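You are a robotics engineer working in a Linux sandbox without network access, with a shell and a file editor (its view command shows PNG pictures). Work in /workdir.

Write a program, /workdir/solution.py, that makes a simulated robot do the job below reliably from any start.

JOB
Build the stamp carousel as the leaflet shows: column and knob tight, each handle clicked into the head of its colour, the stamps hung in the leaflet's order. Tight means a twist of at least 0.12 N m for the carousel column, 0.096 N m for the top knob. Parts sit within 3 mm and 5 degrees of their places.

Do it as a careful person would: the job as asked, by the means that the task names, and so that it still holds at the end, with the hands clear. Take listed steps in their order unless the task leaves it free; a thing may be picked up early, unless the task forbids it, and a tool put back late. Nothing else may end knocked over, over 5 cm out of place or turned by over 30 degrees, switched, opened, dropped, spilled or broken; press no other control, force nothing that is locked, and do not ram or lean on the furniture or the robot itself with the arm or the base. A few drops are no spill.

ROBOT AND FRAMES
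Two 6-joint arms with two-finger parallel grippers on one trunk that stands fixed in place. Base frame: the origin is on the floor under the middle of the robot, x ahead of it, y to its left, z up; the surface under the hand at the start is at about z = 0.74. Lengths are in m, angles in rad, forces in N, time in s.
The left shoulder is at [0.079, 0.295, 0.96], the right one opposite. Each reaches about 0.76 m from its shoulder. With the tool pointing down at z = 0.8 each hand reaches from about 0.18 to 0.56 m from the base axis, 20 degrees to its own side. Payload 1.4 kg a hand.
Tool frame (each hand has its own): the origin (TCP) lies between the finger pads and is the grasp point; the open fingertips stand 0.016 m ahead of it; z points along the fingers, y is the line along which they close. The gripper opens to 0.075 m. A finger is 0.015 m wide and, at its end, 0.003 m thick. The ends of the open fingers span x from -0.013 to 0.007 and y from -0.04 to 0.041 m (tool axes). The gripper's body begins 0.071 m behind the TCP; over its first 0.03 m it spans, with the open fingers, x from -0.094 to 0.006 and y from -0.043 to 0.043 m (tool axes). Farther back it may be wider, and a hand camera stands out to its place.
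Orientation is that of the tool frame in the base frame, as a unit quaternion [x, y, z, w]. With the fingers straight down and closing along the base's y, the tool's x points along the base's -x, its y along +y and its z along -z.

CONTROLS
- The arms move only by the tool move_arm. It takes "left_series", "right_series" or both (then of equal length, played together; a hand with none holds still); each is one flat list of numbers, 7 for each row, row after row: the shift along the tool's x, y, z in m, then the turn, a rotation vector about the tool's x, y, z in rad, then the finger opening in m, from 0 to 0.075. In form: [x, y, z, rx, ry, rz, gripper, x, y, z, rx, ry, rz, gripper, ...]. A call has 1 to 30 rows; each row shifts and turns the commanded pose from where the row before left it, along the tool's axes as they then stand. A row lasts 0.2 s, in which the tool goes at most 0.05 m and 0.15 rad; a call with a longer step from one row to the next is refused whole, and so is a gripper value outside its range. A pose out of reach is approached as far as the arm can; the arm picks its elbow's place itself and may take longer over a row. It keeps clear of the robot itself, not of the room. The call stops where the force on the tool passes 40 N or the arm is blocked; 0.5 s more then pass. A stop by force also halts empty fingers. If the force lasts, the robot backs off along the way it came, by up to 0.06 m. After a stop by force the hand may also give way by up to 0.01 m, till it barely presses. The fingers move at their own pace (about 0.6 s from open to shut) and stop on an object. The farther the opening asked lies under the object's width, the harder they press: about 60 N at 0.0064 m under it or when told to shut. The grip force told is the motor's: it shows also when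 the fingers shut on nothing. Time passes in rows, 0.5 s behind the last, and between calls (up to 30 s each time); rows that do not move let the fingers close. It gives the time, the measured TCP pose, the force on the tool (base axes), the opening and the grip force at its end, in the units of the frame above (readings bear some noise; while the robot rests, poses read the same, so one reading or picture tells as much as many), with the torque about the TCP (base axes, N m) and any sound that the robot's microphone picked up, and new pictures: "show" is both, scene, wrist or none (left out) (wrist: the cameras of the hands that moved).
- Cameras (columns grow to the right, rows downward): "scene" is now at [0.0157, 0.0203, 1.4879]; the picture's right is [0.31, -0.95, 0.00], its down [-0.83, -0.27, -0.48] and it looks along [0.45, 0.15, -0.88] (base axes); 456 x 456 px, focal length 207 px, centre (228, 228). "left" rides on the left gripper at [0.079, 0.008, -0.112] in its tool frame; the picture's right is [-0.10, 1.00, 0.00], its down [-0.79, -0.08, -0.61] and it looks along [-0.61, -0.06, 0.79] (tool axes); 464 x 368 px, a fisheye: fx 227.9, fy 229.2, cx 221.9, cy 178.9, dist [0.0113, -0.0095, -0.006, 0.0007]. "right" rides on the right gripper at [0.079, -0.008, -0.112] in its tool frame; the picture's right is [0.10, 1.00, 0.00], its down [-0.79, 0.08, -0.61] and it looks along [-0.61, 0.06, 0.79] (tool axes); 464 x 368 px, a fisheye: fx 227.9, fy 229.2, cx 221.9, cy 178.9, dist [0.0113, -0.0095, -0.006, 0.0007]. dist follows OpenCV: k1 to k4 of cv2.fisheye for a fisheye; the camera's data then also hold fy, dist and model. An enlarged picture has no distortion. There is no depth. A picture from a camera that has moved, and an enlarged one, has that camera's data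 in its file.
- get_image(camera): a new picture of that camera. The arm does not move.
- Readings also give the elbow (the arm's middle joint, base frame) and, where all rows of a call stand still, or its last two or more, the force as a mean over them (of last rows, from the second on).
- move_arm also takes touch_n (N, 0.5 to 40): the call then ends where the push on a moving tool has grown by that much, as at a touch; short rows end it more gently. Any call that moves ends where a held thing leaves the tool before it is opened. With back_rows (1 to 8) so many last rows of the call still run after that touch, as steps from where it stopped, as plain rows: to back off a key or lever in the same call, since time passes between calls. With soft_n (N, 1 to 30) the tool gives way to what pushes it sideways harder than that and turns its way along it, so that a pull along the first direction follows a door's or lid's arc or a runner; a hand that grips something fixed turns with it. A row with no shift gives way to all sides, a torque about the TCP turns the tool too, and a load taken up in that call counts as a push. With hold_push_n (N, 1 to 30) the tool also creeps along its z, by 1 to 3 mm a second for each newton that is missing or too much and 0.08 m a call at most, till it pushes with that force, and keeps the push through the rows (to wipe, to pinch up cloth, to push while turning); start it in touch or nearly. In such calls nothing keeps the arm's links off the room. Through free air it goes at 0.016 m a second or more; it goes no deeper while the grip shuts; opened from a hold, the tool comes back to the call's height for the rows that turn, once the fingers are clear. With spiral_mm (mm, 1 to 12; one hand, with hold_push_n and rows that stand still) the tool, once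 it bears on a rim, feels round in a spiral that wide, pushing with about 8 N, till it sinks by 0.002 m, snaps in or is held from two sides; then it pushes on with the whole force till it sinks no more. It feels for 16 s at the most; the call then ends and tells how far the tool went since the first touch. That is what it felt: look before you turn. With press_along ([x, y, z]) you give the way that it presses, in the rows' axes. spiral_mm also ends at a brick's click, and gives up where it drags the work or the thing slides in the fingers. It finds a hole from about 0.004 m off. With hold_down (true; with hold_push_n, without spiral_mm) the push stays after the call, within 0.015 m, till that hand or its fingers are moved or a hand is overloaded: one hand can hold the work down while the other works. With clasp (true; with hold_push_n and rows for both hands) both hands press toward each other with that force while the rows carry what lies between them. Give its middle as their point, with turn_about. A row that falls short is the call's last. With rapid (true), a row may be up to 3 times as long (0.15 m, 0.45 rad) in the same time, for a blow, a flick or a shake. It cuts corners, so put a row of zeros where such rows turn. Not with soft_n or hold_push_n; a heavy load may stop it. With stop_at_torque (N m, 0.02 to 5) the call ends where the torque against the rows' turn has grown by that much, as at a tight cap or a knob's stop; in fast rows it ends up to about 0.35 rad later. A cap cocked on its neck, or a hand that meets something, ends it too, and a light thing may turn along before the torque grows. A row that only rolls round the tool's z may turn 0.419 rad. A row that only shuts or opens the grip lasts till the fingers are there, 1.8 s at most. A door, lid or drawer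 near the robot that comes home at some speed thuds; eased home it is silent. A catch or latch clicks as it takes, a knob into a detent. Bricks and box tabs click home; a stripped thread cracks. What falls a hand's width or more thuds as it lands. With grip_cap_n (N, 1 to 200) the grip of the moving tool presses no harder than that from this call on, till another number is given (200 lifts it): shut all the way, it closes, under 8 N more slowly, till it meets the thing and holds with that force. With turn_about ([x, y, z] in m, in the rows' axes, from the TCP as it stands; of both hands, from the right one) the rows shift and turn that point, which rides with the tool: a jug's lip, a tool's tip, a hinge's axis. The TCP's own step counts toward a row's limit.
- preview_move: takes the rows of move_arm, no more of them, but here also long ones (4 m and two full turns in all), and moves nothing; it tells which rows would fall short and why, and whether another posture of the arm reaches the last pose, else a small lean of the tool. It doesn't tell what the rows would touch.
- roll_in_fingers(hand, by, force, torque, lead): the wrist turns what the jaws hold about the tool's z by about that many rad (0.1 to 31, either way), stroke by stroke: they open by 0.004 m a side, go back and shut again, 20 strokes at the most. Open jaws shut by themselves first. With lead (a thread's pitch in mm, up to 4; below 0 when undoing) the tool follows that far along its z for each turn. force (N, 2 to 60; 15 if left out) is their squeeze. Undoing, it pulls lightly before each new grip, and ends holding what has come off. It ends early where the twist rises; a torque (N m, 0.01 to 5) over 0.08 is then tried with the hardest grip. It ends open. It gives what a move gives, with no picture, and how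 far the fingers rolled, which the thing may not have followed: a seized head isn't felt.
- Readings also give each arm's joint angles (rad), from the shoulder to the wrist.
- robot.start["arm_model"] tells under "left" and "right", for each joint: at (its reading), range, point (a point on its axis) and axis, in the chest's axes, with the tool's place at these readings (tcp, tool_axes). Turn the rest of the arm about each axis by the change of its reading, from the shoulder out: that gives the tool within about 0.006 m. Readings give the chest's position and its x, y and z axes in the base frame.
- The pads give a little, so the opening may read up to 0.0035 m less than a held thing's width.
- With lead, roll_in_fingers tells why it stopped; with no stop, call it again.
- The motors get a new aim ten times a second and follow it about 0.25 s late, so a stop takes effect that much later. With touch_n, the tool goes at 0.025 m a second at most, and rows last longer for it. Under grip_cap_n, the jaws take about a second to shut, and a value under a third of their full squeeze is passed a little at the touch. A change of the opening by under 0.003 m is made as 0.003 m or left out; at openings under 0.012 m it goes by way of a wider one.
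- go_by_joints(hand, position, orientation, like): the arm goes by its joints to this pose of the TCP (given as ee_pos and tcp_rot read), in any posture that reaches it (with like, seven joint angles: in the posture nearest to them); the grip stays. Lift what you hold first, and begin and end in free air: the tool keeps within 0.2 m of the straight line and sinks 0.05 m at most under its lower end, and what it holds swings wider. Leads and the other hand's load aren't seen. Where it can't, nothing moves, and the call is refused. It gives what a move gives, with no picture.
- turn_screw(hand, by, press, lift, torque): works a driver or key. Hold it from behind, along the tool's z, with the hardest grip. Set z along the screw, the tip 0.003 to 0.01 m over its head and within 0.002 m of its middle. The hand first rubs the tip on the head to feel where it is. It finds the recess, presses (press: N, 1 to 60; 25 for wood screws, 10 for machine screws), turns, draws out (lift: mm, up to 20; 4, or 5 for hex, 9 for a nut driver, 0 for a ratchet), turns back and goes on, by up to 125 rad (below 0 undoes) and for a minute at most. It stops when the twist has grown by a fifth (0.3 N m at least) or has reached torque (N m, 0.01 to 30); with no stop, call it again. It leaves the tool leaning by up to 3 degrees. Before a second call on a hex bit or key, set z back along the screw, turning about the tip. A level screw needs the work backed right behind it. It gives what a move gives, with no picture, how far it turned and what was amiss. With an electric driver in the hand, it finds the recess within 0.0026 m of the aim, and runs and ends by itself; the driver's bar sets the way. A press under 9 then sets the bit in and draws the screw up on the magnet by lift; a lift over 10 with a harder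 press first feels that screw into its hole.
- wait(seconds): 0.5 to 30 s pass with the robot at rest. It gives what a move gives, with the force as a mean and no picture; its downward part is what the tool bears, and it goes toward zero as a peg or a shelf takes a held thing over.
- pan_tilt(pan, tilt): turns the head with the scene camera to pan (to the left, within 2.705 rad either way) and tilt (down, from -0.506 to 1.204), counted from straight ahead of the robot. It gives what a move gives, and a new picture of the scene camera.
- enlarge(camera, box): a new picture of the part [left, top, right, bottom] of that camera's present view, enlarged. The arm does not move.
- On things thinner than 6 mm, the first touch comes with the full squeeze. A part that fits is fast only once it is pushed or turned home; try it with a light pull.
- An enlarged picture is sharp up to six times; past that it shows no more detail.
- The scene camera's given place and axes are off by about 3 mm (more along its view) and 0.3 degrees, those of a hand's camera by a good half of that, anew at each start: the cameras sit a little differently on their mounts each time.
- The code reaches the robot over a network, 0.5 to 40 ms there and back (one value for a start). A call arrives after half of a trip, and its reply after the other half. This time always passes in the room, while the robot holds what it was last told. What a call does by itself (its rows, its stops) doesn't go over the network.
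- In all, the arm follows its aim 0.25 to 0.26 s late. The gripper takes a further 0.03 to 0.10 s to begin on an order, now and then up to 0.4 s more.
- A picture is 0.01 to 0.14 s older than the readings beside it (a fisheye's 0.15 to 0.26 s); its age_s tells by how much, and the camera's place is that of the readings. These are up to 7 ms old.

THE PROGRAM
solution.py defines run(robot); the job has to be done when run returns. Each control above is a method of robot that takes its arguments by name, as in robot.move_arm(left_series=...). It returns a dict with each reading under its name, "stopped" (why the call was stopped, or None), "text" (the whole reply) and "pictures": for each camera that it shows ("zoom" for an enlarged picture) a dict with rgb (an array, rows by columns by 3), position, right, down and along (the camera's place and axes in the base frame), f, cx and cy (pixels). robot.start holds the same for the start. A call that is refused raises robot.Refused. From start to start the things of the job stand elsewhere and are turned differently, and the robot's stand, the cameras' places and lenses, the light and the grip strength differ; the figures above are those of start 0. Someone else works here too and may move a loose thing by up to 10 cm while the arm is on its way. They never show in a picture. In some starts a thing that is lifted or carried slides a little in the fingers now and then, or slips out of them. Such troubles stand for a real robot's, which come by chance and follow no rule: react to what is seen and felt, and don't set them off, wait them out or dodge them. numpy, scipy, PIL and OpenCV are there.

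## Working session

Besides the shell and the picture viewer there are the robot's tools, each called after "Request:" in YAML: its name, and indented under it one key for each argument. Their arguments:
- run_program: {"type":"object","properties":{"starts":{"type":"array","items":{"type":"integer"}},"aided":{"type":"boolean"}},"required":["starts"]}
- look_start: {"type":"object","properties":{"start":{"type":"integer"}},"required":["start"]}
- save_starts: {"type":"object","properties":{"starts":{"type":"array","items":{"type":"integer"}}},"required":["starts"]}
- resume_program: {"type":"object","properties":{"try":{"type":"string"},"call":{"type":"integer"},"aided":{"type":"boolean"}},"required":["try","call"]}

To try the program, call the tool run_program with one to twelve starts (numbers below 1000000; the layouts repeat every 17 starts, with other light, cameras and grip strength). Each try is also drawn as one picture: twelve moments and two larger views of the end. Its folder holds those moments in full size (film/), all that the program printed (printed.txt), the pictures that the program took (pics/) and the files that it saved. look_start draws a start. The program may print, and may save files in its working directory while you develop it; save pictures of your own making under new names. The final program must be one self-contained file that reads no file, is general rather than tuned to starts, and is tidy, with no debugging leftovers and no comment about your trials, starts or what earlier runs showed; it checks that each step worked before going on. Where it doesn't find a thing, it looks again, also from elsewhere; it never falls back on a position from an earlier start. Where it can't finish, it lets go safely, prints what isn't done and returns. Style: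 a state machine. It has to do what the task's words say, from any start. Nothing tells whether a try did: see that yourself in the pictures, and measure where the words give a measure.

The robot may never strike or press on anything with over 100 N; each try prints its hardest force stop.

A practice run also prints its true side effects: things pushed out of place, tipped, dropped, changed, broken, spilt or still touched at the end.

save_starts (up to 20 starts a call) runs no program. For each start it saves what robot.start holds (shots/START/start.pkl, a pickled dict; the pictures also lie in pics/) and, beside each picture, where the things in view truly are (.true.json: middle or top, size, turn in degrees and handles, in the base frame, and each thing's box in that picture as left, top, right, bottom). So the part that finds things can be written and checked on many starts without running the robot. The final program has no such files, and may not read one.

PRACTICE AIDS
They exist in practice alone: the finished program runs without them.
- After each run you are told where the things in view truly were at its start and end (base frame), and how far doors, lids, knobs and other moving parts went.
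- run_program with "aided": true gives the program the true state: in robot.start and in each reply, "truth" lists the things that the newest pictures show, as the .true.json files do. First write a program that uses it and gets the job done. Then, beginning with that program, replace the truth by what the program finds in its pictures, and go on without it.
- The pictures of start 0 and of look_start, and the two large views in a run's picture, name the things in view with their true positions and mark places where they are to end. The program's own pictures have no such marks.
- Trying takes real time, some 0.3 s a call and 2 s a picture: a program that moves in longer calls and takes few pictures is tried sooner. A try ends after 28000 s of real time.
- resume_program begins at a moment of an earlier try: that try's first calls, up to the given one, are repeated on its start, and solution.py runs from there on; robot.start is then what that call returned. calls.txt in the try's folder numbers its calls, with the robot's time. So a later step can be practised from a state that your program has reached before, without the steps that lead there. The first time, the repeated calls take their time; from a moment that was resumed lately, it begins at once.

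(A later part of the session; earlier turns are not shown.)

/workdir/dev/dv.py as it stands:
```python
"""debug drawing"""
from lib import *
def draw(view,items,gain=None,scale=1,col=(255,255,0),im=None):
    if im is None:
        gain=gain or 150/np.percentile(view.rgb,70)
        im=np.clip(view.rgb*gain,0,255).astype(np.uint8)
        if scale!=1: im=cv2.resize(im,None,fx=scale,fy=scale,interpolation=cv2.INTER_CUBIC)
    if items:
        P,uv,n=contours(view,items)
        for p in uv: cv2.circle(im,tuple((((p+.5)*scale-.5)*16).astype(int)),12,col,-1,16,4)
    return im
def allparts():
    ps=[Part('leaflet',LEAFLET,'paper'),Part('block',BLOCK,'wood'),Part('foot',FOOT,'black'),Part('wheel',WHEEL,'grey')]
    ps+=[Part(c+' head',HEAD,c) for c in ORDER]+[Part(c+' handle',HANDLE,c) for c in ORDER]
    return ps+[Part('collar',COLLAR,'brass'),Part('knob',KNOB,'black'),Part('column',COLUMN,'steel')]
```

```bash
cd /workdir/dev; cat src/25_finding.py; cat src/15_shapes.py
```

```text
# ---------------------------------------------------------------- finding the parts

ORDER = ('red', 'orange', 'yellow', 'green', 'blue', 'purple')
SMALL = 0.045

# The ranges of hue, saturation and brightness, all against the grey of the table.
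PAINT = {'red': (-14, 9, 0.35, 1, 0, 9), 'orange': (10, 26, 0.48, 1, 0, 9), 'yellow': (36, 62, 0.45, 1, 0, 9),
         'green': (105, 165, 0.28, 1, 0, 9), 'blue': (205, 230, 0.42, 1, 0, 9), 'purple': (240, 290, 0.26, 1, 0, 9),
         'brass': (33, 56, 0.4, 1, 0, 9), 'wood': (23, 38, 0.22, 0.53, 0, 9), 'black': (-60, 300, 0, 0.35, 0, 0.55),
         'grey': (-60, 300, 0, 0.35, 0, 0.82), 'steel': (-60, 300, 0, 0.3, 0.5, 9), 'paper': (-60, 300, 0, 1, 0, 9)}


class Part:
    """A thing on the table: its pose (None while unknown), and whether it belongs to the carousel yet."""

    def __init__(self, name, shape, colour, T=None):
        self.name, self.shape, self.colour = name, shape, colour
        self.T, self.built, self.misses = T, shape is FOOT, []

    @property
    def item(self):
        return self.shape, self.T

    @property
    def place(self):
        return carry(self.T, self.shape.bulb)

    def trust(self, T):
        """Less than 1 for a pose at which the hand's camera has looked for the part in vain."""
        return 0.7 ** sum(apart(self.shape, T, missed) < 0.005 for missed in self.misses)


def apart(shape, A, B):
    """How far a part is in one pose from where it is in another."""
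    return norm(carry(A, shape.ends) - carry(B, shape.ends)).max()


def painted(hsv, colour):
    h0, h1, s0, s1, v0, v1 = PAINT[colour]
    hue, saturation, value = (hsv[..., 0] + 60) % 360 - 60, hsv[..., 1], hsv[..., 2]
    return (h0 <= hue) & (hue <= h1) & (s0 <= saturation) & (saturation <= s1) & (v0 <= value) & (value <= v1)


class Plan(View):
    """Pictures from one place joined into one that looks straight down."""

    PIXEL, NEAR, FAR = 0.001, np.array([0.1, -0.52]), np.array([0.98, 0.64])

    def __init__(self, views):
        eye = views[0].T[:3, 3]
        height, width = ((self.FAR - self.NEAR) / self.PIXEL).round().astype(int)
        cy, cx = (self.FAR - eye[:2]) / self.PIXEL
        picture = dict(right=(0, -1, 0), down=(-1, 0, 0), along=(0, 0, -1), position=eye, cx=cx, cy=cy,
                       f=(eye[2] - TABLE - 0.012) / self.PIXEL, rgb=np.zeros((8, 8, 3)))
        super().__init__(picture)
        P = self.at_height(np.stack(np.meshgrid(np.arange(0, width, 4), np.arange(0, height, 4)), -1) + 1.5, TABLE)
        total = np.zeros((height, width, 4), np.float32)
        for view in views:
            uv = cv2.resize(view.project(P).clip(-999, 999).astype(np.float32), (width, height))
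            inside = np.pad(~view.blind[1:-1, 1:-1], 1).astype(np.uint8)
            share = (cv2.distanceTransform(inside, cv2.DIST_L1, 3) * (view.f[0] / views[0].f[0]) ** 3)[..., None]
            total += cv2.remap(np.dstack([view.rgb * share, share]).astype(np.float32), uv, None, cv2.INTER_LINEAR)
        super().__init__({**picture, 'rgb': total[..., :3] / (total[..., 3:] + 1e-6)})
        self.blind = grown(total[..., 3] < 0.5, 3)
        self.taken = self.blind.copy()

    @cached_property
    def hsv(self):
        """Hue, saturation and brightness against the bare table nearby."""
        (u0, v0), (u1, v1) = self.project([(0.58, 0.35, TABLE), (0.3, -0.25, TABLE)]).astype(int)
        grey = np.median(self.rgb[v0:v1, u0:u1][~self.blind[v0:v1, u0:u1]][::7], 0)
        hsv = cv2.cvtColor(cv2.GaussianBlur((self.rgb / grey).astype(np.float32), (0, 0), 1), cv2.COLOR_RGB2HSV)
        saturation, value, level = hsv[::8, ::8, 1], hsv[::8, ::8, 2], 1.0
        for _ in range(4):
            bare = np.exp(-(np.log(value / level + 1e-6) / 0.2) ** 2 - (saturation / 0.12) ** 2) * ~self.blind[::8, ::8]
            level = (cv2.GaussianBlur(bare * value, (0, 0), 7) + 1e-3) / (cv2.GaussianBlur(bare, (0, 0), 7) + 1e-3)
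        hsv[..., 2] /= cv2.resize(level, tuple(self.size))
        return hsv

    def claim(self, shape, T):
        window, mask = self.cover(shape.blocks(), T)
        self.taken[window] |= grown(mask, 1) & (shape is not BLOCK)
        self.slopes[(..., *window)] *= 1 - 0.8 * grown(mask, 2)

    def put(self, shape, T, uv):
        """T shifted level till the shape's bulb shows at a pixel."""
        bulb = carry(T, shape.bulb)
        return shifted(T, self.at_height(uv, bulb[2]) - bulb)

    def filling(self, mask, shape, T):
        """How much of the shape's cover the mask fills, and how much of the mask spills round it."""
        window, cover = self.cover(shape.blocks(), T)
        area = max(cover.sum(), 1)
        return (mask[window] & cover).sum() / area, (mask[window] & grown(cover, 4) & (cover == 0)).sum() / area

    def by_colour(self, shape, poses, mask):
        """Likely poses of a small part, from the blobs of its colour."""
        _, labels, stats, _ = cv2.connectedComponentsWithStats(grown(~grown(~mask, 5), 5).astype(np.uint8))
        blobs = (labels > 0) & (stats[:, cv2.CC_STAT_AREA] < 5000)[labels]
        depth = cv2.GaussianBlur(cv2.distanceTransform(blobs.astype(np.uint8), cv2.DIST_L2, 5), (0, 0), 2)
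        spots = [uv for uv, size in peaks(depth, 20, 20) if size > 0.45 * shape.radius / self.PIXEL]
        tried = [self.put(shape, T, uv) for uv in spots for T in poses]
        found = [search([self], shape, T, 0.008, step=0.002) for T in tried if self.filling(mask, shape, T)[0] > 0.45]
        return [((match + np.subtract(*self.filling(mask, shape, T)) / 2) * usual(shape, T), T) for match, T in found]

    def by_edges(self, shape, poses, mask, others):
        """Likely poses of a large part, from edges that match its own on all its sides."""
        inner = np.pad(mask[60:-60, 80:-80], [(60, 60), (80, 80)])
        found, share = [], cv2.blur(inner.astype(np.float32), (31, 31))[::2, ::2] ** 2
        if shape is COLUMN:
            spots = self.project([T[:3, 3] for other, T in others if other is not LEAFLET]).astype(np.int32)
            away = cv2.distanceTransform(cv2.fillConvexPoly(np.ones_like(mask, np.uint8), cv2.convexHull(spots), 0), cv2.DIST_L2, 3)
            share /= 1 + (away[::2, ::2] * self.PIXEL / 0.12) ** 4
        for T in poses:
            _, uv, normal = contour(self, shape, T, spacing=5, whole=True)
            at = self.project(carry(T, shape.bulb)).round().astype(int)
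            long, wide = np.linalg.svd(uv - uv.mean(0), full_matrices=False)[2]
            side = np.where(np.abs(normal @ long) > 0.6, 0, np.sign((uv - uv.mean(0)) @ wide))
            match = np.prod([self.matches(uv[side == k], normal[side == k], -at, self.size - 1 - at).clip(0.01)
                             for k in (-1, 0, 1)], 0) ** (1 / 3) * share
            found += [(merit, self.put(shape, T, 2 * spot)) for spot, merit in peaks(match, 12, 3)]
        return found

    def paint_of(self, part):
        mask = painted(self.hsv, part.colour) & ~self.taken
        if part.shape.size < SMALL and part.colour != 'black':
            mask = ~grown(~grown(mask, 6), 6) & ~self.taken
        return mask

    def judge(self, shape, T, others, mask):
        """How well (0 to 1) the picture bears out a pose near T, and that pose."""
        small = shape.size < SMALL
        match, T = search([self], shape, T, 0.004 if small else 0.013, np.linspace(-0.06, 0.06, 7) * (1 + small), others)
        if shape is not COLUMN:
            sigma = [0.01, 0.01, 1e-5, 1e-4, 1e-4, 0.2]
            T = fit([self], [(shape, T)], carry(T, shape.bulb), sigma, others, (3, 2, 2))[0] @ T
            match = (self.agreement(shape, T, others) + 2 * match) / 4
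        fill, spill = self.filling(mask, shape, T)
        return 2 * match * min(1, (fill - small * spill) / 0.8), T

    def stacked(self, shape, T, others):
        """T, raised along the line of sight where it would lie inside one of the large parts."""
        large = [item for item in others if item[0] in (BLOCK, WHEEL, FOOT) and item[1][2, 3] < TABLE + 0.01]
        for up in np.arange(0, 0.03, 0.002) if large and shape in (HEAD, HANDLE, STAMP, KNOB, COLLAR) else ():
            sight = self.T[:3, 3] - carry(T, shape.bulb)
            raised = shifted(T, sight * up / sight[2])
            if min(other.distance(carry(inv(To) @ raised, shape.skin)).min() for other, To in large) > (-0.001 if up else -0.005):
                return raised
        return T

    def find(self, part, others, likely=()):
        """Of the poses at rest and the likely ones, the one that the picture bears out best, after its merit."""
        shape, mask = part.shape, self.paint_of(part)
        if shape.size < SMALL:
            found = self.by_colour(shape, rests(shape), mask)
        else:
            found = self.by_edges(shape, rests(shape), mask, others)
        poses = [self.stacked(shape, T, others) for _, T in best_first(found)[:80 if shape is COLUMN else 6]]
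        found = [self.judge(shape, T, others, mask) for T in poses]
        found = [(merit * usual(shape, T), T) for merit, T in found]
        found += [self.judge(shape, T, others, mask) for T in likely if self.filling(mask, shape, T)[0] > 0.45]
        return best_first([(0.0, None)] + [(merit * part.trust(T), T) for merit, T in found])[0]

    def shows_bulb(self, part, T):
        """Whether the part's colour shows where its bulb would be."""
        u, v = self.project(carry(T, part.shape.bulb)).round().astype(int)
        return painted(self.hsv[v - 9:v + 10, u - 9:u + 10], part.colour).sum() > 120

    def hidden(self, part, others):
        """The share of the part's edges that is out of sight."""
        return 1 - len(contour(self, *part.item, others)[0]) / max(len(contour(self, *part.item)[0]), 1)


def usual(shape, T):
    """Less than 1 for a way of resting that the part seldom has."""
    odd = shape in (HEAD, KNOB, COLLAR) and slant(T) > 0.3 or shape is COLUMN and slant(T) < 0.3
    return 0.8 if odd or isinstance(shape, Round) and shape.lowest(T) > TABLE + 0.001 else 1.0


def rests(shape):
    """The ways that a part may be at rest, each somewhere in the middle of the table."""
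    middle = np.array([0.45, 0.1, 0])
    if shape is LEAFLET:
        lean = pose(rot([0, LEAFLET_LEAN - np.pi / 2, 0]), TABLE * UP) @ pose(p=[shape.half[0], 0, 0])
        return [pose(rot(UP * yaw), (x, 0.2, 0)) @ lean for yaw in np.linspace(-0.15, 0.15, 7) for x in (0.58, 0.65)]
    if shape is BLOCK or shape is WHEEL:
        yaws = np.linspace(-0.4, 0.4, 17) if shape is BLOCK else np.arange(12) * np.pi / 36
        return [pose(rot(UP * yaw), middle + TABLE * UP) for yaw in yaws]
    count = {COLUMN: 72, KNOB: 12, COLLAR: 8}.get(shape, 30)
    poses = [shape.resting(tilt, yaw) for tilt in shape.tilts
             for yaw in np.arange(count if np.sin(tilt) > 0.1 else 1) * 2 * np.pi / count]
    if shape is COLUMN:
        poses += [shifted(poses[0], (x, y, 0)) for x in (-0.14, 0, 0.14) for y in (-0.22, 0, 0.22) if x or y]
    return [shifted(T, middle) for T in poses]
# ---------------------------------------------------------------- shapes of the parts

def strokes(lines, step):
    """Points and tangents along straight lines given by their ends."""
    P, D = [np.zeros((0, 3))], [np.zeros((0, 3))]
    for a, b in np.asarray(lines, float):
        count = int(np.clip(norm(b - a) / step, 0, 40))
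        P.append(a + (b - a) * ((np.arange(count) + 0.5) / max(count, 1))[:, None])
        D.append(np.tile(unit(b - a), (count, 1)))
    return np.vstack(P), np.vstack(D)


class Round:
    """A solid of revolution about z. Its outline runs from bottom to top; all sizes are given in mm.

    rims are the mouths of holes (facing up or down) and steps, bulb is the height of its thickest place, tilts are the ways it can rest."""

    CELL, ROOM = 0.0005, 0.04

    def __init__(self, outline, rims=(), bulb=0, tilts=(0,)):
        self.outline = np.array(outline, float) / 1000
        self.rims = np.array(rims, float).reshape(-1, 3) / [1000, 1000, 1]
        self.bulb, self.tilts = bulb / 1000 * UP, np.radians(tilts)
        self.length, self.radius = self.outline[-1, 1], self.outline[:, 0].max()
        self.middle, self.size = UP * self.length / 2, np.hypot(self.radius, self.length / 2)
        self.ends = np.array([0 * UP, self.length * UP])
        step = np.diff(self.outline, axis=0)
        self.sides, self.normals = norm(step), unit(np.c_[step[:, 1], -step[:, 0]])
        self.levels = self.outline[:, 1] + np.arange(len(self.outline)) * 1e-9
        cells = np.stack(np.meshgrid(np.arange(0, self.radius + self.ROOM, self.CELL),
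                                     np.arange(-self.ROOM, self.length + self.ROOM, self.CELL), indexing='ij'), -1)
        off = cells[:, :, None] - self.outline[:-1]
        off -= step * np.clip((off * step).sum(-1) / self.sides ** 2, 0, 1)[..., None]
        self.field = norm(off).min(-1) * np.where(cells[..., 0] < self.radius_at(cells[..., 1]), -1, 1)

    def radius_at(self, z):
        return np.interp(z, self.levels, self.outline[:, 0], left=-1, right=-1)

    def distance(self, P):
        cell = np.stack([np.hypot(P[..., 0], P[..., 1]), P[..., 2] + self.ROOM], -1) / self.CELL
        kept = np.clip(cell, 0, np.array(self.field.shape) - 1)
        index = kept.round().astype(int)
        return self.field[index[..., 0], index[..., 1]] + norm(cell - kept) * self.CELL * 0.8

    def resting(self, tilt, yaw, floor=TABLE):
        """Its pose at rest with the bulb over the origin; yaw is the way that its bottom end points."""
        T = pose(rot(UP * yaw) @ rot([0, -tilt, 0]))
        return shifted(T, UP * (floor - self.lowest(T)) - flat(carry(T, self.bulb)))

    def laid(self, T):
        """The pose of rest on the table that it sinks to from T."""
        tilt, axis = self.tilts[np.abs(self.tilts - slant(T)).argmin()], T[:3, 2]
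        T = turned(T, swing(axis, np.sin(tilt) * unit(flat(axis)) + np.cos(tilt) * UP), carry(T, self.bulb))
        return shifted(T, (TABLE - self.lowest(T)) * UP)

    def lowest(self, T):
        r, z = self.outline.T
        return T[2, 3] + np.min(z * T[2, 2] - r * np.hypot(T[2, 0], T[2, 1]))

    def blocks(self):
        """Convex blocks of corner points that make up the solid."""
        ring = bearing(np.linspace(0, 2 * np.pi, 32, endpoint=False))
        rings = [r * ring + z * UP for r, z in self.outline[1:-1]]
        return [np.vstack(pair) for pair in zip(rings, rings[1:])]

    @cached_property
    def skin(self):
        step = 0.012
        P = strokes([(r0 * bearing(0) + z0 * UP, r1 * bearing(0) + z1 * UP)
                     for (r0, z0), (r1, z1) in zip(self.outline, self.outline[1:])], step)[0][:, ::2]
        return np.vstack([r * bearing(np.linspace(0, 2 * np.pi, int(4 + 3 * r / step) * 2, endpoint=False)) + z * UP
                          for r, z in np.vstack([P, self.outline[1:-1]])])

    def hides(self, P, eye, margin=0.0):
        """Whether the solid lies between the eye and each point (own frame)."""
        way = unit(eye - P)
        nearest = ((self.middle - P) * way).sum(1)
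        lo, hi = np.maximum(nearest - self.size, 0.0008), np.minimum(nearest + self.size, norm(eye - P))
        tried = (hi > lo) & (norm(P + nearest[:, None] * way - self.middle) < self.size + margin)
        t = lo[tried, None] + (hi - lo)[tried, None] * np.linspace(0, 1, 64) ** 1.5
        Q = P[tried, None] + t[..., None] * way[tried, None]
        tried[tried] = (np.hypot(Q[..., 0], Q[..., 1]) < self.radius_at(Q[..., 2]) + margin).any(1)
        return tried

    def edges(self, eye, step):
        """Points and tangents of the edges seen from the eye (own frame); the solid lies to their right."""
        P, D = [], []
        er, ea = np.hypot(eye[0], eye[1]), np.arctan2(eye[1], eye[0])

        def circle(r):
            return ea + np.linspace(0, 2 * np.pi, int(np.clip(2 * np.pi * r / step, 12, 140)), endpoint=False)

        def add(r, z, a, out, upright=False):
            P.append(np.c_[r * np.cos(a), r * np.sin(a), z + 0 * a])
            along = out[0] * UP - out[1] * bearing(a) if upright else bearing(a + np.pi / 2)
            D.append(along * np.sign((np.cross(along, out[0] * bearing(a) + out[1] * UP) * (eye - P[-1])).sum(1))[:, None])

        for i, (r, z) in enumerate(self.outline[1:-1], 1):
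            n0, n1 = self.normals[i - 1], self.normals[i]
            a = circle(r)
            w0, w1 = ((n[0] * (er * np.cos(a - ea) - r) + n[1] * (eye[2] - z)) * side / norm(eye)
                      for n, side in zip((n0, n1), self.sides[i - 1:]))
            if n0[0] * n1[1] - n0[1] * n1[0] > 0:
                add(r, z, a[(w0 * w1 < 0) | (np.minimum(w0, w1) > step) & (n0 @ n1 < 0.35)], n0 + n1)
        for i, n in enumerate(self.normals):
            (r0, z0), (r1, z1) = self.outline[i:i + 2]
            c = (r0 - n[1] * (eye[2] - z0) / n[0]) / max(er, 1e-9) if n[0] > 0.05 else 2
            count = int(self.sides[i] / step * np.hypot(er, 1e-9) / norm(eye))
            if abs(c) < 1 and count:
                t = (np.arange(count) + 0.5) / count
                for side in (1, -1):
                    add(r0 + t * (r1 - r0), z0 + t * (z1 - z0), ea + side * np.arccos(c) + 0 * t, n, True)
        for r, z, facing in self.rims:
            if not facing or (eye[2] - z) * facing > 0.15 * er:
                add(r, z, circle(r), (-1, 0) if facing else (0, 1))
        P, D = np.vstack(P), np.vstack(D)
        seen = ~self.hides(P, eye, -0.0001)
        return P[seen], D[seen]


class Wheel(Round):
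    """The disc with its hub and its six slots, the first of them along x."""

    SLOT = np.array([(79.5, -9.5, 0), (76, -6.2, 0), (52, -6.2, 0), (52, 6.2, 0), (76, 6.2, 0), (79.5, 9.5, 0)]) / 1000
    THICK = 0.004

    def edges(self, eye, step):
        P, D = super().edges(eye, step)
        keep = (np.hypot(P[:, 0], P[:, 1]) < 0.07) | (np.cos(6 * np.arctan2(P[:, 1], P[:, 0])) < 0.7)
        lines = []
        for k in range(6):
            corners = self.SLOT @ rot(UP * k * np.pi / 3).T
            for a, b in zip(corners, corners[1:]):
                faces = np.cross(b - a, UP) @ (eye - a) > 0
                lines.append(np.array([a, b]) + UP * self.THICK * (faces != (eye[2] > 0)))
        Q, E = strokes(lines, step)
        seen = ~self.hides(Q + UP * 0.005, eye)
        return np.vstack([P[keep], Q[seen]]), np.vstack([D[keep], E[seen]])


class Slab:
    """A box centred over its origin, with ellipses (x, y and half axes) marked on its top; sizes in mm."""

    def __init__(self, size, marks):
        self.half, self.marks = np.array(size) / 2000, np.array(marks) / 1000
        self.middle, self.size = self.half * UP, norm(self.half)
        self.bulb, self.ends = self.middle, np.array([-self.half, self.half])

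    def distance(self, P):
        out = np.abs(P - self.middle) - self.half
        return norm(np.maximum(out, 0)) + np.minimum(out.max(-1), 0)

    def blocks(self):
        return [self.middle + self.half * [(x, y, z) for x in (1, -1) for y in (1, -1) for z in (1, -1)]]

    def hides(self, P, eye, margin=0.0):
        t = (self.middle + np.array([self.half, -self.half])[:, None] - P) / (unit(eye - P) + 1e-12)
        return np.minimum(t.max(0).min(1), norm(eye - P)) > np.maximum(t.min(0).max(1), 0.0008)

    def edges(self, eye, step):
        lines, seen = [], eye - self.middle
        for along in range(3):
            i, j = (along + 1) % 3, (along + 2) % 3
            for si, sj in ((1, 1), (1, -1), (-1, 1), (-1, -1)):
                wi = (si * seen[i] - self.half[i]) / norm(seen) * 2 * self.half[j]
                wj = (sj * seen[j] - self.half[j]) / norm(seen) * 2 * self.half[i]
                if wi * wj < 0 or min(wi, wj) > step:
                    corner = np.zeros((2, 3))
                    corner[:, i], corner[:, j], corner[:, along] = si, sj, (1, -1)
                    lines.append(self.middle + self.half * corner)
        P, D = strokes(lines, step)
        for x, y, a, b in self.marks if seen[2] > 0 else ():
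            t = np.linspace(0, 2 * np.pi, int(np.clip(6 * a / step, 8, 40)), endpoint=False)
            P = np.vstack([P, bearing(t) * [a, b, 0] + [x, y, 2 * self.half[2]]])
            D = np.vstack([D, unit(bearing(t + np.pi / 2) * [a, b, 0])])
        return P, D


HEAD = Round([(0, 0), (14, 0), (14, 1.5), (15, 1.5), (15, 23.7), (0, 23.7)], [(4.5, 23.7, 1)], 12, (0, 180, 90))
HANDLE = Round([(0, 0), (2.6, 0), (3.8, 1.4), (3.8, 10), (8.7, 10), (8.7, 13.8), (4.9, 13.8), (4.9, 40), (10.7, 40),
                (13, 46), (13, 57.5), (8.2, 62), (0, 64.8)], (), 51.5, (83.1,))
STAMP = Round([(0, 0), (14, 0), (14, 1.5), (15, 1.5), (15, 23.7), (8.7, 23.7), (8.7, 27.5), (4.9, 27.5), (4.9, 53.7), (10.7, 53.7),
               (13, 59.7), (13, 71.2), (8.2, 75.7), (0, 78.5)], (), 65.2, (0, 91.5))
COLUMN = Round([(0, 0), (15, 0), (15, 14), (9, 20), (9, 95), (5, 95), (5, 129.3), (4.4, 130), (2.7, 130), (2.7, 141),
                (1.9, 142), (0, 142)], [(4.5, 0, -1), (15, 14, 0), (9, 20, 0), (9, 95, 0)], 60, (0, 94.2))
KNOB = Round([(0, 0), (9.6, 0), (9.6, 14), (14, 14), (14.7, 15.2), (14.7, 26.3), (12.7, 28), (0, 28)], (), 18, (0, 180, 90))
COLLAR = Round([(0, 0), (11.9, 0), (11.9, 11), (0, 11)], [(5.5, 11, 1), (5.5, 0, -1)], 5.5, (0, 90))
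FOOT = Round([(0, 0), (55.5, 0), (55.5, 11.7), (54.8, 12.7), (53, 13.3), (14, 22), (3.9, 22), (3.9, 32), (3, 34), (0, 34)])
WHEEL = Wheel([(0, 0), (80, 0), (80, 4), (14, 4), (14, 24), (0, 24)], [(5.5, 24, 1)])
CAROUSEL = Round([(0, 0), (56, 0), (56, 67), (75, 67), (81, 117), (73, 147), (15, 158), (0, 158)])
BLOCK = Slab((110, 180, 16), [(x, y, 4.5, 4.5) for x in (31, -31) for y in (65, 0, -65)])
LEAFLET = Slab((300, 422, 2), [(68, 164, 22, 36), (-106, -119.5, 34, 34)])
LEAFLET_LEAN = 0.534

# The heights on a head at which a handle is clear of it, meets it and is home.
PEG_CLEAR, PEG_MEETS, PEG_HOME = 0.031, 0.0237, 0.0137
```

```bash
cd /workdir/dev; python3 summ.py '064_start83' 400 | tail -60; ls /workdir/runs/064_start83/v | tail -60 | tr '\n' ' '
```

```text
# 064_start83 
  [108] confirm moved yellow handle [8.1 1 0 -67.3]
  [561] sight orange handle 0.89 [-2.2 1.4 0 -18.1]
  [609] lower 19.7 entered at attempt 3
  [793] take green handle left grip 0 lean 40 merit -2.53 at [626.6 96.3 806.7]
  [805] STOPPED: stopped in row 5 (left hand): the arm was blocked; the commanded pose is now the meas
  [826] STOPPED: stopped in row 8 (left hand): the held thing left the tool; the commanded pose is now
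  !! [827] Setback: the left arm stopped: stopped in row 8 (left hand): the held thing left the tool; 
  [841] confirm moved blue handle [-7 -4 0 72.6]
  [841] sought green stamp: None
  [846] sought green stamp: None
  [851] sought green stamp: None
  !! [851] Setback: the green stamp is nowhere to be seen
  [862] sought green stamp: None
  [867] sought green stamp: None
  [872] sought green stamp: None
  !! [872] Setback: the green stamp is nowhere to be seen
  [883] sought green stamp: None
  [888] sought green stamp: None
  [893] sought green stamp: None
  !! [893] Setback: the green stamp is nowhere to be seen
  [904] sought green stamp: None
  [909] sought green stamp: None
  [914] sought green stamp: None
  !! [914] Setback: the green stamp is nowhere to be seen
  [925] sought green stamp: None
  [930] sought green stamp: None
  [935] sought green stamp: None
  !! [935] Setback: the green stamp is nowhere to be seen
  [946] sought green stamp: None
  [951] sought green stamp: None
  [956] sought green stamp: None
  !! [956] Setback: the green stamp is nowhere to be seen
  [967] sought green stamp: None
  [972] sought green stamp: None
  [977] sought green stamp: None
  !! [979] Not done: green stamp, blue stamp, purple stamp 
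   [967] wheel tilt 57 stamps [ 1.6 -0.8 -0. ] [ 0.3 -0.2 0. ] [ 1.4 -0.9 0. ]
0461_1.jpg 0485_0.jpg 0487_0.jpg 0508_0.jpg 0510_0.jpg 0522_0.jpg 0523_0.jpg 0546_0.jpg 0548_0.jpg 0556_0.jpg 0561_0.jpg 0572_0.jpg 0575_0.jpg 0585_0.jpg 0585_1.jpg 0600_0.jpg 0600_1.jpg 0624_0.jpg 0626_0.jpg 0640_0.jpg 0641_0.jpg 0662_0.jpg 0664_0.jpg 0677_0.jpg 0677_1.jpg 0699_0.jpg 0701_0.jpg 0726_0.jpg 0728_0.jpg 0737_0.jpg 0738_0.jpg 0760_0.jpg 0762_0.jpg 0771_0.jpg 0771_1.jpg 0793_0.jpg 0795_0.jpg 0820_0.jpg 0822_0.jpg 0841_0.jpg 0846_0.jpg 0851_0.jpg 0862_0.jpg 0867_0.jpg 0872_0.jpg 0883_0.jpg 0888_0.jpg 0893_0.jpg 0904_0.jpg 0909_0.jpg 0914_0.jpg 0925_0.jpg 0930_0.jpg 0935_0.jpg 0946_0.jpg 0951_0.jpg 0956_0.jpg 0967_0.jpg 0972_0.jpg 0977_0.jpg 
```

```bash
cd /workdir/dev; cat src/35_planning.py; cat dbg.py
```

```text
# ---------------------------------------------------------------- planning

LEANS, HEADINGS = np.radians([*range(-140, 141, 5), 52.5, 57.5]), np.radians(np.arange(0, 360, 10))
RISE, HANG = 0.02 * UP, 0.0584
SIGHT_LINE = np.outer(np.linspace(0.3, 0.9, 7), [0.079, 0, -0.112, 0])
PLATFORM, NEXT_BENCH = (Slab((200, 1000, 200), []), pose(p=(0.078, 0, 0.675))), Slab((900, 400, 80), [])

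# Where a part may be gripped, best first: the height on its axis, how far that point lies ahead of the TCP,
# and the gap beside it for each open finger.
GRIPS = {HEAD: [(13, 8, 5), (19, 12, 4)], COLLAR: [(7, 11.5, 5)], KNOB: [(21, 7, 5), (22, 11, 4)],
         WHEEL: [(14, 9, 5), (18, 11, 5)], FOOT: [(29, 11, 5)], COLUMN: [(80, 8.5, 5), (60, 8.5, 4), (40, 9.5, 3.5)],
         HANDLE: [(51.5, 8, 5), (52, 11, 3.5), (52, 13, 3), (27, 10, 4)], STAMP: [(66, 9, 5), (66, 11, 3.5), (41, 10, 4)]}


@cache
def hand_balls(opening):
    """Balls (x, y, z, radius) that stand for the hand, in the tool frame; those farther back are padded more."""
    balls = [(x, y, -0.083, 0.012) for x in np.linspace(-0.082, -0.006, 4) for y in (-0.033, 0, 0.033)]
    balls += [(-0.044, 0, -0.125, 0.04), (-0.044, 0, -0.175, 0.04), (0.04, 0, -0.125, 0.014), (-0.08, 0, -0.108, 0.02)]
    balls += [(0.088 + x, y, -0.124 + z, 0.008) for y in (-0.015, 0, 0.015)
              for x, z in ((0.0015, 0.01), (0.01, -0.0015), (-0.0015, -0.01), (-0.01, 0.0015))]
    for z in np.array([15, 12, 8.5, 4.5, 0, -6, -13, -21, -30, -40, -50, -60]) / 1000:
        x0, x1, y0, y1 = (np.interp(-z, -FINGER[:, 0], column) for column in FINGER.T[1:])
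        r = (y1 - y0) / 2
        balls += [(x, s * (opening / 2 + y0 + r), z, r) for s in (1, -1) for x in np.linspace(x0 - r, x1 + r, 5)]
    balls = np.array(balls)
    balls[:, 3] += 0.035 * np.maximum(-balls[:, 2] - 0.01, 0)
    return balls


def skin_balls(shape, T=np.eye(4)):
    P = carry(T, shape.skin)
    return np.c_[P, np.zeros(len(P))]


def backed(T, by):
    return T @ pose(p=-by * UP)


def seated(T, base, height):
    """The pose, on the axis of the frame base and at a height on it, that is turned about that axis as T is."""
    x = T[:3, 0] @ base[:3, :3]
    return base @ pose(rot(UP * np.arctan2(x[1], x[0])), height * UP)


def hanging(wheel, slot, out=HANG, up=0.0):
    """The pose of a stamp at a slot of the wheel, so far from its middle and so far over its rest."""
    return wheel.T @ pose(rot(UP * slot * np.pi / 3)) @ pose(p=(out, 0, Wheel.THICK - 0.0537 + up))


def way_off(wheel, slot):
    return (hanging(wheel, slot, 0.1, 0.011) - hanging(wheel, slot))[:3, 3]


class Grasp:
    """A way to hold a part, whatever its spin: which grip of its shape, the lean against its axis, and the push it must give."""

    def __init__(self, arm, shape, grip, lean, push=0.0):
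        self.arm, self.shape, self.grip, self.lean, self.push = arm, shape, grip, lean, push
        self.height, self.depth, gap = np.array(GRIPS[shape][grip]) / 1000
        self.width = 2 * shape.radius_at(self.height)
        self.opening = max(self.width + 2 * gap, 0.0125)
        self.back = max(0.045, (shape.length - self.height - self.depth + 0.026) * (abs(lean) < 0.3))

    def tool(self, heading):
        """The tool's pose in the part's frame."""
        return pose(tool_axes(heading, self.lean), self.height * UP) @ pose(p=(0.001, 0, -self.depth))

    def ease(self, T):
        """How good the grasp can be with the part resting at T on a bare table."""
        tool, balls = T @ self.tool(HEADINGS), hand_balls(self.opening)
        gap = (tool[:, 2, :3] @ balls[:, :3].T + tool[:, 2, 3:] - balls[:, 3]).min(1) - TABLE
        return np.max(-2 * np.exp(-gap / 0.002) - 2 * (1 + tool[:, 2, 2]) - 3 * tool[:, 2, 1] ** 2)


class Room:
    """What is known of the table, and which moves are free on it. Tool poses at which a step went wrong are shunned."""

    def __init__(self):
        parts = [Part('leaflet', LEAFLET, 'paper'), Part('block', BLOCK, 'wood'), Part('foot', FOOT, 'black'),
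                 Part('wheel', WHEEL, 'grey'), *(Part(colour + ' head', HEAD, colour) for colour in ORDER),
                 *(Part(colour + ' handle', HANDLE, colour) for colour in ORDER), Part('collar', COLLAR, 'brass'),
                 Part('knob', KNOB, 'black'), Part('column', COLUMN, 'steel')]
        self.parts = {part.name: part for part in parts}
        self.fences, self.ground, self.shunned = [PLATFORM], None, []

    def __getitem__(self, name):
        return self.parts[name]

    def halves(self, colour):
        return self[colour + ' head'], self[colour + ' handle']

    def join(self, colour):
        """Make one part of a head and the handle that is clicked into it."""
        stamp = Part(colour + ' stamp', STAMP, colour, self.parts.pop(colour + ' head').T)
        del self.parts[colour + ' handle']
        self.parts[stamp.name] = stamp
        return stamp

    def group(self, part):
        """The parts that move as one with this one."""
        return [other for other in self.parts.values() if other is part or other.built and part.built]

    def loose(self):
        return [part for part in self.parts.values() if part.shape in GRIPS and not part.built]

    def hung(self):
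        return [part for part in self.parts.values() if part.shape is STAMP and part.built]

    def missing(self):
        return [part for part in self.parts.values() if part.T is None]

    def items(self, skip=()):
        return [part.item for part in self.parts.values() if part.T is not None and part not in skip]

    def stake_out(self):
        """Take the ground that the parts lie on as safe table, and fence off the work beside it."""
        places = np.array([part.place[:2] for part in self.parts.values() if part.T is not None and part.shape is not LEAFLET])
        self.ground = np.array([places.min(0), places.max(0) + [0, 0.06]])
        self.fences = [PLATFORM, (NEXT_BENCH, pose(p=(0.5, self.ground[1, 1] + 0.245, TABLE)))]

    @contextmanager
    def fenced(self, item):
        """Plan as if one more thing stood on the table."""
        self.fences.append(item)
        yield
        self.fences.pop()

    def inland(self, P):
        """How far points lie inside the safe ground."""
        return np.minimum(P[..., :2] - self.ground[0], self.ground[1] - P[..., :2]).min(-1)

    def grid(self):
        return np.stack(np.meshgrid(*(np.arange(low, high, 0.01) for low, high in self.ground.T), [0]), -1).reshape(-1, 3)

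    @staticmethod
    def space(P, items, heights=(0.01, 0.025, 0.12)):
        """How far the items are from an upright line through each point."""
        return np.min([shape.distance(carry(inv(T), P + (TABLE + z) * UP)) for shape, T in items for z in heights], 0)

    def spots(self, part, allowed, count=50):
        """Points of the table with the most room round them, and how much room each has."""
        P = self.grid()
        room = np.minimum(np.minimum(self.inland(P) + 0.01, 0.1), self.space(P, self.items([part]) + self.fences)) * allowed(P)
        found, merit = [], np.where(room > 0.03, room - 0.05 * P[:, 0], -np.inf)
        while len(found) < count and merit.max() > -np.inf:
            k = merit.argmax()
            found.append((P[k], room[k]))
            merit[norm(P - P[k]) < 0.032] = -np.inf
        return found

    def places(self, part, tilt, worth, allowed):
        """Free poses for a part on the table, best first; worth() rates the part where it is supposed to be."""
        here, start, found = part.T, part.place, []
        for spot, free in self.spots(part, allowed):
            cost = 0.5 * np.exp((0.035 - free) / 0.015) + 0.3 * norm(flat(spot - start))
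            cost += 1.5 * np.exp(-self.inland(spot) / 0.05) * (part.shape is COLUMN)
            for yaw in np.arange(12 if tilt else 1) * np.pi / 6:
                T = part.shape.resting(tilt, yaw)
                part.T = T = shifted(T, flat(spot - carry(T, part.shape.middle)))
                if self.gap(T[None], skin_balls(part.shape), [part], None)[0] > 0.012 and self.inland(part.place) > 0.015:
                    found.append((worth() - cost, T))
        part.T = here
        return best_first(found)

    def gap(self, T, balls, skip=(), floor=TABLE):
        """For each frame, the least gap between its balls and the things, up to 0.03."""
        P = np.swapaxes(T[:, :3, :3] @ balls[:, :3].T + T[:, :3, 3:], 1, 2)
        return self.gap_at(P, np.broadcast_to(balls[:, 3], P.shape[:2]), skip, floor)

    def gap_at(self, P, radius, skip=(), floor=TABLE):
        gap = np.minimum(P[..., 2] - (floor or 0) - radius, 0.03)
        low, high = (P - radius[..., None]).min((0, 1)) - 0.03, (P + radius[..., None]).max((0, 1)) + 0.03
        for shape, T in self.items(skip) + self.fences:
            middle = carry(T, shape.middle)
            if np.all((middle > low - shape.size) & (middle < high + shape.size)):
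                near = np.square(P - middle).sum(-1) < np.square(shape.size + radius + 0.03)
                gap[near] = np.minimum(gap[near], shape.distance(carry(inv(T), P[near])) - radius[near])
        return gap.min(-1)

    def link_gap(self, arm, a, skip=()):
        """The least gap between the forearm or the wrist's motor and the things, or between the hand's camera and the shoulder."""
        T, points, axes = chain(arm.side, a)
        t, out = np.linspace(0, 1, 6)[:, None], np.array([(0.025, 0.01), (0.055, 0.01)])
        P = np.hstack([points[:, 2, None] * t + points[:, 3, None] * (1 - t), points[:, 4, None] + out @ axes[:, 4:]])
        gap = self.gap_at(carry(arm.cal.base, P), np.tile([0.055] * 6 + [0.043] * 2, (len(a), 1)), skip)
        return np.minimum(gap, norm((T @ [0.088, 0, -0.124, 1])[:, :3] - SHOULDER[arm.side] + 0.03 * UP) - 0.115)

    def rate(self, grasp, part, T, way=RISE, floor=-7.0):
        """How good the grasp is at each heading with the part at T and a way out: 0 is ideal, and -inf where it can't be."""
        arm, tool, skip = grasp.arm, T @ grasp.tool(HEADINGS), [] if T is part.T else [part]
        merit = np.full(len(HEADINGS), -np.inf)
        ok = (tool[:, 2, 2] < -0.45) & (np.abs(tool[:, 2, 1]) < 0.7)
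        if not ok.any():
            return merit
        ways = np.stack([tool, backed(tool, 0.02), backed(tool, grasp.back), shifted(tool, way)])
        a = arm.joints_for(ways)
        ok &= ~np.isnan(a).any((0, 2))
        if not ok.any():
            return merit
        spare = arm.room_to_move(a[:, ok]).min(0) / [0.1, 0.1, 0.3, 0.12, 0.12, 0.15]
        merit[ok] = -np.exp(-spare).sum(1) - 0.5 * (1 + tool[ok, 2, 2]) - 3 * tool[ok, 2, 1] ** 2 - 0.15 * grasp.grip ** 2
        merit[ok] -= 0.04 * (a[0, ok, 4] ** 2 + a[0, ok, 5] ** 2)
        if grasp.push:
            tip, points, axes = chain(arm.side, a[0, ok])
            give = np.abs(np.cross(axes, tip[:, None, :3, 3] - points)[..., 2] * grasp.push / STIFFNESS).max(1)
            merit[ok] -= np.interp(give, [0.15, 0.21], [0, 5])
        for bad in self.shunned:
            merit -= np.exp(-(norm(tool[:, :3, 3] - bad[:3, 3]) / 0.12) ** 2 - 4 * np.square(tool - bad)[:, :3, :3].sum((1, 2)))
        ok &= merit > floor
        if ok.any():
            balls = hand_balls(grasp.opening)
            parts = [self.gap(way[ok], balls[which], skip) for way, which in
                     ((ways[0], balls[:, 2] > -0.025), (ways[0], balls[:, 2] < -0.025), (ways[1], ...), (ways[2], ...))]
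            gaps = np.array(parts + [self.link_gap(arm, a[0, ok], skip)])
            merit[ok] -= (2 * np.exp(-gaps / np.array([0.0015, 0.003, 0.002, 0.003, 0.005])[:, None])).max(0)
            merit[ok] -= np.interp(self.gap(ways[3, ok], SIGHT_LINE, [part], None), [0, 0.008], [2, 0])
        return np.where(ok & (merit > floor), merit, -np.inf)

    def grasps(self, arms, part, T, leans=LEANS, way=RISE, push=0.0):
        """The grasps that work with the part at T, with their merits, best first."""
        found = [Grasp(arm, part.shape, grip, lean, push) for arm in arms for grip in range(len(GRIPS[part.shape])) for lean in leans]
        return best_first([(self.rate(grasp, part, T, way).max(), grasp) for grasp in found])

    def match(self, grasps, part, T, least=-np.inf):
        """The best of these rated grasps that also works with the part at T, and its merit there and here."""
        best = least, None
        for merit, grasp in grasps:
            if merit - 0.4 > best[0]:
                best = max(best, (merit + self.rate(grasp, part, T).max(), grasp), key=lambda entry: entry[0])
        return best

    def route(self, arm, goal, opening, load=(), skip=()):
        """Corners of a way to the joint angles goal on which the hand and its load stay clear of everything.

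        A load is carried low and away from the table's edges."""
        def raised(a):
            T = arm.pose_at(a)
            inward = unit(flat(SHOULDER[arm.side] - T[:3, 3]))
            tried = arm.joints_for(np.array([shifted(T, up * UP + pull * inward) for up in (0.025, 0.05, 0.09, 0.14, 0.2)
                                             for pull in (0, 0.4 * up, 0.8 * up + 0.02)]), 0.02).reshape(5, 3, 6)
            return [a] + [next(b for b in row if not np.isnan(b).any()) for row in tried if not np.isnan(row).all()]

        def halfway(a, b):
            A, M, B = arm.pose_at(np.array([a, (a + b) / 2, b]))
            aside = unit(np.cross(B[:3, 3] - A[:3, 3], UP))
            drops = (0.0, M[2, 3] - min(A[2, 3], B[2, 3]))[:1 + len(load)]
            tried = [*arm.joints_for(np.array([shifted(M, by * aside - drop * UP) for drop in drops
                                               for by in (-0.16, -0.08, 0, 0.08, 0.16) if by or drop]), 0.02),
                     *((a + b) / 2 + np.outer([0, 0.12, 0.3, 0.6], [0, -1, 0.6, 0.4, 0, 0]))]
            return [m for m in tried if not np.isnan(m).any()]

        def improve(best, routes):
            t = np.linspace(0, 1, 9)[1:, None]
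            paths = np.array([np.concatenate([r[:1]] + [a + t * (b - a) for a, b in zip(r, r[1:])]) for r in routes])
            tools = arm.pose_at(paths)
            steps = norm(np.diff(tools[..., :3, 3], axis=1)) + 0.1 * norm(np.diff(paths, axis=1)) + 1e-9
            runs = np.cumsum(np.pad(steps, [(0, 0), (1, 0)]), 1)
            costs = runs[:, -1] + 99 * (arm.room_to_move(paths[:, 1:-1]).min((1, 2)) < -0.01)
            if len(load):
                height = np.maximum(tools[:, 1:, 2, 3] - tools[:, [0, -1], 2, 3].min(), 0)
                costs += (steps * (10 * height + 3 * np.exp(-self.inland(tools[:, 1:, :3, 3]) / 0.06))).sum(1)
            for k in np.argsort(costs):
                if costs[k] > best[0]:
                    break
                along = np.linspace(0, runs[k, -1], int(runs[k, -1] / 0.012) + 2)
                path = np.stack([np.interp(along, runs[k], q) for q in paths[k].T], 1)
                tool = arm.pose_at(path)
                gap = np.minimum(self.gap(tool, balls, skip, TABLE + 0.01), self.link_gap(arm, path, skip))
                need = np.minimum(0.027, np.minimum(gap[0] + 0.3 * along, gap[-1] + 0.3 * along[::-1]) - 0.001)
                lacks = np.maximum(need - gap, 0) / (np.maximum(need, 0) + 0.003)
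                lack = lacks.max()
                cost = costs[k] + 2 * lack + 6 * lack ** 2 + 30 * np.square(lacks).sum() * along[1]
                best = min(best, (cost, lack, routes[k]), key=lambda entry: entry[0])
            return best

        start, random = arm.a, np.random.default_rng(0)
        balls = np.vstack([hand_balls(round(opening, 3)), *load])
        best = improve((np.inf,), [np.array([start, a, m, b, goal]) for a in raised(start) for b in raised(goal) for m in halfway(a, b)])
        for tries, spread in enumerate((0.1, 0.3, 0.04) * 15):
            if best[1] > (0.15 if tries < 15 else 0.35) or tries < 9 * len(load):
                bends = random.normal(0, spread, (30, 5, 6)) * (random.random((30, 5, 1)) < 0.5) * [0.7, 0.7, 1, 1, 1, 2]
                best = improve(best, best[2] + bends * np.array([0, 1, 1, 1, 0])[:, None])
        if best[1] > 0.6:
            raise Setback('no free way for the %s arm' % arm.side)
        return best[2][1:]
"""experiment harness: call counting, checkpoints at every state, tracing, overlays"""
from lib import *
import lib,pickle,time,os,io,sys,hashlib,traceback,json,re
from dv import draw
np.set_printoptions(precision=1,suppress=True,linewidth=190)
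SH={n:getattr(lib,n) for n in dir(lib) if n.isupper() and isinstance(getattr(lib,n),(Round,Slab))}
T0=time.time()
LOGF=[None]
def log(*a):
    if LOGF[0] is None: LOGF[0]=open('log.txt','w')
    print(*a,file=LOGF[0],flush=True)
SEEN=set()
class Rob:
    def __init__(s,r,n=0): s.r,s.n,s.start,s.Refused=r,n,r.start,r.Refused;s.truth=r.start.get('truth');s.clock=r.start.get('clock',0);s.last=r.start
    def __getattr__(s,k):
        def f(**kw):
            s.n+=1;rep=getattr(s.r,k)(**kw);s.clock=rep.get('clock',s.clock);s.last=rep
            if rep.get('truth'): s.truth=rep['truth']
            if rep.get('pictures') and os.path.isdir('pics'):
                new=set(os.listdir('pics'))-SEEN;SEEN.update(new);open('pics.txt','a').write('%d %s\n'%(s.n,' '.join(sorted(x for x in new if x.endswith('png')))))
            if rep.get('heard'): log('  [%d] heard: %s'%(s.n,rep['heard']))
            if 'out of reach' in rep.get('text',''): log('  [%d] STOPPED REACH: %s'%(s.n,rep['text'][:300]))
            if rep.get('stopped'): log('  [%d] STOPPED: %s'%(s.n,rep['stopped']))
            return rep
        return f
def key(rep): return hashlib.md5(repr([rep.get(k) for k in ('clock','left_ee_pos','right_ee_pos','left_wrist_force','right_wrist_force')]).encode()).hexdigest()[:12]
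class Pk(pickle.Pickler):
    def persistent_id(s,o):
        if isinstance(o,Rob): return 'robot'
        if isinstance(o,(Round,Slab)):
            for n,v in SH.items():
                if v is o: return n
def save(H):
    os.makedirs('ck',exist_ok=True)
    keep=[A.reply for A in H.arms]
    for A in H.arms: A.reply={**{k:v for k,v in A.reply.items() if k!='truth'},'pictures':{}}
    p='ck/%d.pkl'%H.robot.n
    if not os.path.exists(p):
        with open(p,'wb') as f: Pk(f).dump((H.robot.n,H))
    for A,r in zip(H.arms,keep): A.reply=r
def ck(run,n,robot=None):
    R=Rob(robot,n) if robot else None
    class U(pickle.Unpickler):
        def persistent_load(s,k): return R if k=='robot' else SH[k]
    J=U(open('/workdir/runs/%s/ck/%d.pkl'%(run,n),'rb')).load()[1];J.room.__dict__.setdefault('shunned',[]);return J
def snap(H,view,tag,items=None):
    if not SNAP[0]: return
    c=time.process_time()
    im=draw(view,H.others() if items is None else items,scale=1.5 if view.size[0]<600 else 1)
    cv2.putText(im,'%d %s'%(H.robot.n,tag),(5,22),0,.7,(0,255,0),2)
    k=0
    while os.path.exists('v/%04d_%d.jpg'%(H.robot.n,k)): k+=1
    os.makedirs('v',exist_ok=True);cv2.imwrite('v/%04d_%d.jpg'%(H.robot.n,k),im[...,::-1],[1,88])
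def mm(v): return np.asarray(v)*1000
def diff(A,B,about=(0,0,0)): return np.r_[carry(A,about)-carry(B,about),rotvec(A[:3,:3]@B[:3,:3].T)]*1000
SNAP=[1];VERB=[1]
def wrap(C,name):
    def deco(f):
        f0=getattr(C,name)
        setattr(C,name,lambda *a,**k:f(f0,*a,**k))
    return deco
def trace():
    @wrap(Eyes,'sight')
    def _(f,self,part,views,*a,**k):
        T=part.T;r=f(self,part,views,*a,**k);log('  [%d] sight %s %.2f'%(self.robot.n,part.name,r),diff(part.T,T,part.shape.bulb)[[0,1,2,5]])
        if not isinstance(views[-1],Plan): snap(self,views[-1],'sight %s %.2f'%(part.name,r))
        return r
    @wrap(Eyes,'check_hold')
    def _(f,self,views,*a,**k):
        h=self.hold
        try: r=f(self,views,*a,**k)
        except Setback: snap(self,views[-1],'hold FAIL');raise
        log('  [%d] hold %.2f'%(self.robot.n,r),diff(self.hold,h,self.grasp.height*UP));snap(self,views[-1],'hold %.2f'%r)
        return r
    @wrap(lib,'locate')
    def _(f,view,*a):
        r=f(view,*a);log('  [%d] locate(%d) %.2f'%(CUR[0].robot.n,a[-1],r[0]),diff(r[2],view.T,(0,0,.15)));return r
    @wrap(Eyes,'seek')
    def _(f,self,plan,parts):
        parts=list(parts);old={p:p.T for p in parts};f(self,plan,parts)
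        if len(parts)<19:
            for p in parts: log('  [%d] sought %s:'%(self.robot.n,p.name),None if p.T is None else (mm(p.place),'tilt %.0f'%np.degrees(slant(p.T)),None if old[p] is None else 'moved %.1f'%mm(apart(p.shape,p.T,old[p]))))
        snap(self,plan,'plan')
    @wrap(Eyes,'confirm')
    def _(f,self,plan):
        old={p:p.T for p in self.room.parts.values()};r=f(self,plan)
        for p,T in old.items():
            if T is not None and p.T is not None and not p.built and apart(p.shape,p.T,T)>.001: log('  [%d] confirm moved %s'%(self.robot.n,p.name),diff(p.T,T,p.shape.bulb)[[0,1,2,5]])
        return r
    @wrap(Eyes,'follow_carousel')
    def _(f,self,plan):
        f(self,plan);w=self.room['wheel']
        if self.room.hung(): log('  [%d] wheel tilt %.0f stamps'%(self.robot.n,mm(slant(w.T))),*[mm(carry(inv(hanging(w,self.first_slot+ORDER.index(p.colour))),p.T[:3,3])) for p in self.room.hung()])
    @wrap(Hands,'lower')
    def _(f,self,base,height,*a,**k):
        Q=self.arm.T@self.hold;r=f(self,base,height,*a,**k);P=self.arm.T@self.hold
        v=unit(flat(Q[:3,3]-self.arm.camera[:3,3]));d=Q[:3,3]-base.T[:3,3]
        log('  [%d] lower %.1f %s ->'%(self.robot.n,height*1e3,a),mm(P[:3,3]-base.T[:3,3]),mm(P[:2,2]),'from',mm([d@v,np.cross(v,d)[2],d[2]]),mm(Q[:2,2]));return r
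    @wrap(Hands,'twist')
    def _(f,self,base,to,*a,**k):
        r=f(self,base,to,*a,**k);P=self.arm.T@self.hold
        log('  [%d] twist %.2f -> %.2f Nm'%(self.robot.n,to,r),mm(P[:3,3]-base.T[:3,3]),'open %.1f'%mm(self.arm.opening));return r
    @wrap(Hands,'take')
    def _(f,self,part,g,h=None):
        log('  [%d] take %s %s grip %d lean %.0f merit %.2f at'%(self.robot.n,part.name,g.arm.side,g.grip,np.degrees(g.lean),self.room.rate(g,part,part.T).max()),mm(part.place))
        try: f(self,part,g,h)
        finally: log('  [%d] took: opening %.1f (width %.1f)'%(self.robot.n,mm(g.arm.opening),mm(g.width)))
    @wrap(Hands,'put')
    def _(f,self,goal,*a,**k):
        log('  [%d] put %s at'%(self.robot.n,self.held.name),mm(carry(goal,self.held.shape.bulb)));f(self,goal,*a,**k)
    @wrap(Arm,'settle')
    def _(f,self,T,about,*a,**k):
        n=self.robot.n;r=f(self,T,about,*a,**k);log('  [%d] settle(%d)'%(self.robot.n,self.robot.n-n),diff(self.T,T,about));return r
    @wrap(Arm,'follow')
    def _(f,self,path,*a,**k):
        r=f(self,path,*a,**k)
        open('moves.txt','a').write('%d %s %.1f rows %d a %s short %s pull %s %s\n'%(self.robot.n,self.side[0],self.robot.clock,len(path),np.round(self.a,2).tolist(),mm(r[0]),mm(self.aim-self.q),k.get('force','')));return r
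    @wrap(Job,'step')
    def _(f,self):
        CUR[0]=self
        if self.state is not State.CHOOSE:
            log('== [%d] %s %s  robot %.0f s, real %.0f s'%(self.robot.n,self.state.name,self.undone()[:1],self.robot.clock,time.time()-T0))
        save(self)
        if self.state is State.CHOOSE and self.robot.truth: open('truth.jsonl','a').write(json.dumps([self.robot.n,self.robot.truth],default=lambda o:o.tolist())+'\n')
        if STOP[0] and STOP[0](self): raise Stop()
        return f(self)
    def pr(*a):
        log('!! [%d]'%CUR[0].robot.n,*a);print('[%d]'%CUR[0].robot.n,*a)
        e=sys.exc_info()[1]
        if e is not None and not isinstance(e,Setback): log(traceback.format_exc());print(traceback.format_exc()[-500:])
    lib.print=pr
class Stop(Exception): pass
CUR=[None];STOP=[None]
def drive(robot,stop=None,prepare=None,at=None):
    trace();STOP[0]=stop
    J=ck(*at,robot) if at else Job(Rob(robot))
    log('started',time.strftime('%H:%M:%S'))
    CUR[0]=J
    if prepare: prepare(J)
    try: J.run()
    except Stop: print('stopped at',J.robot.n,J.state.name)
    except Exception: log(traceback.format_exc());print(traceback.format_exc()[-600:])
    print('calls %d robot %.0f s real %.0f s'%(J.robot.n,J.robot.clock,time.time()-T0));log('END real %.0f'%(time.time()-T0))
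    return J
def pic(f):
    from PIL import Image
    j=json.load(open(f[:-4]+'.json'));j['rgb']=np.array(Image.open(f).convert('RGB'));return j
```

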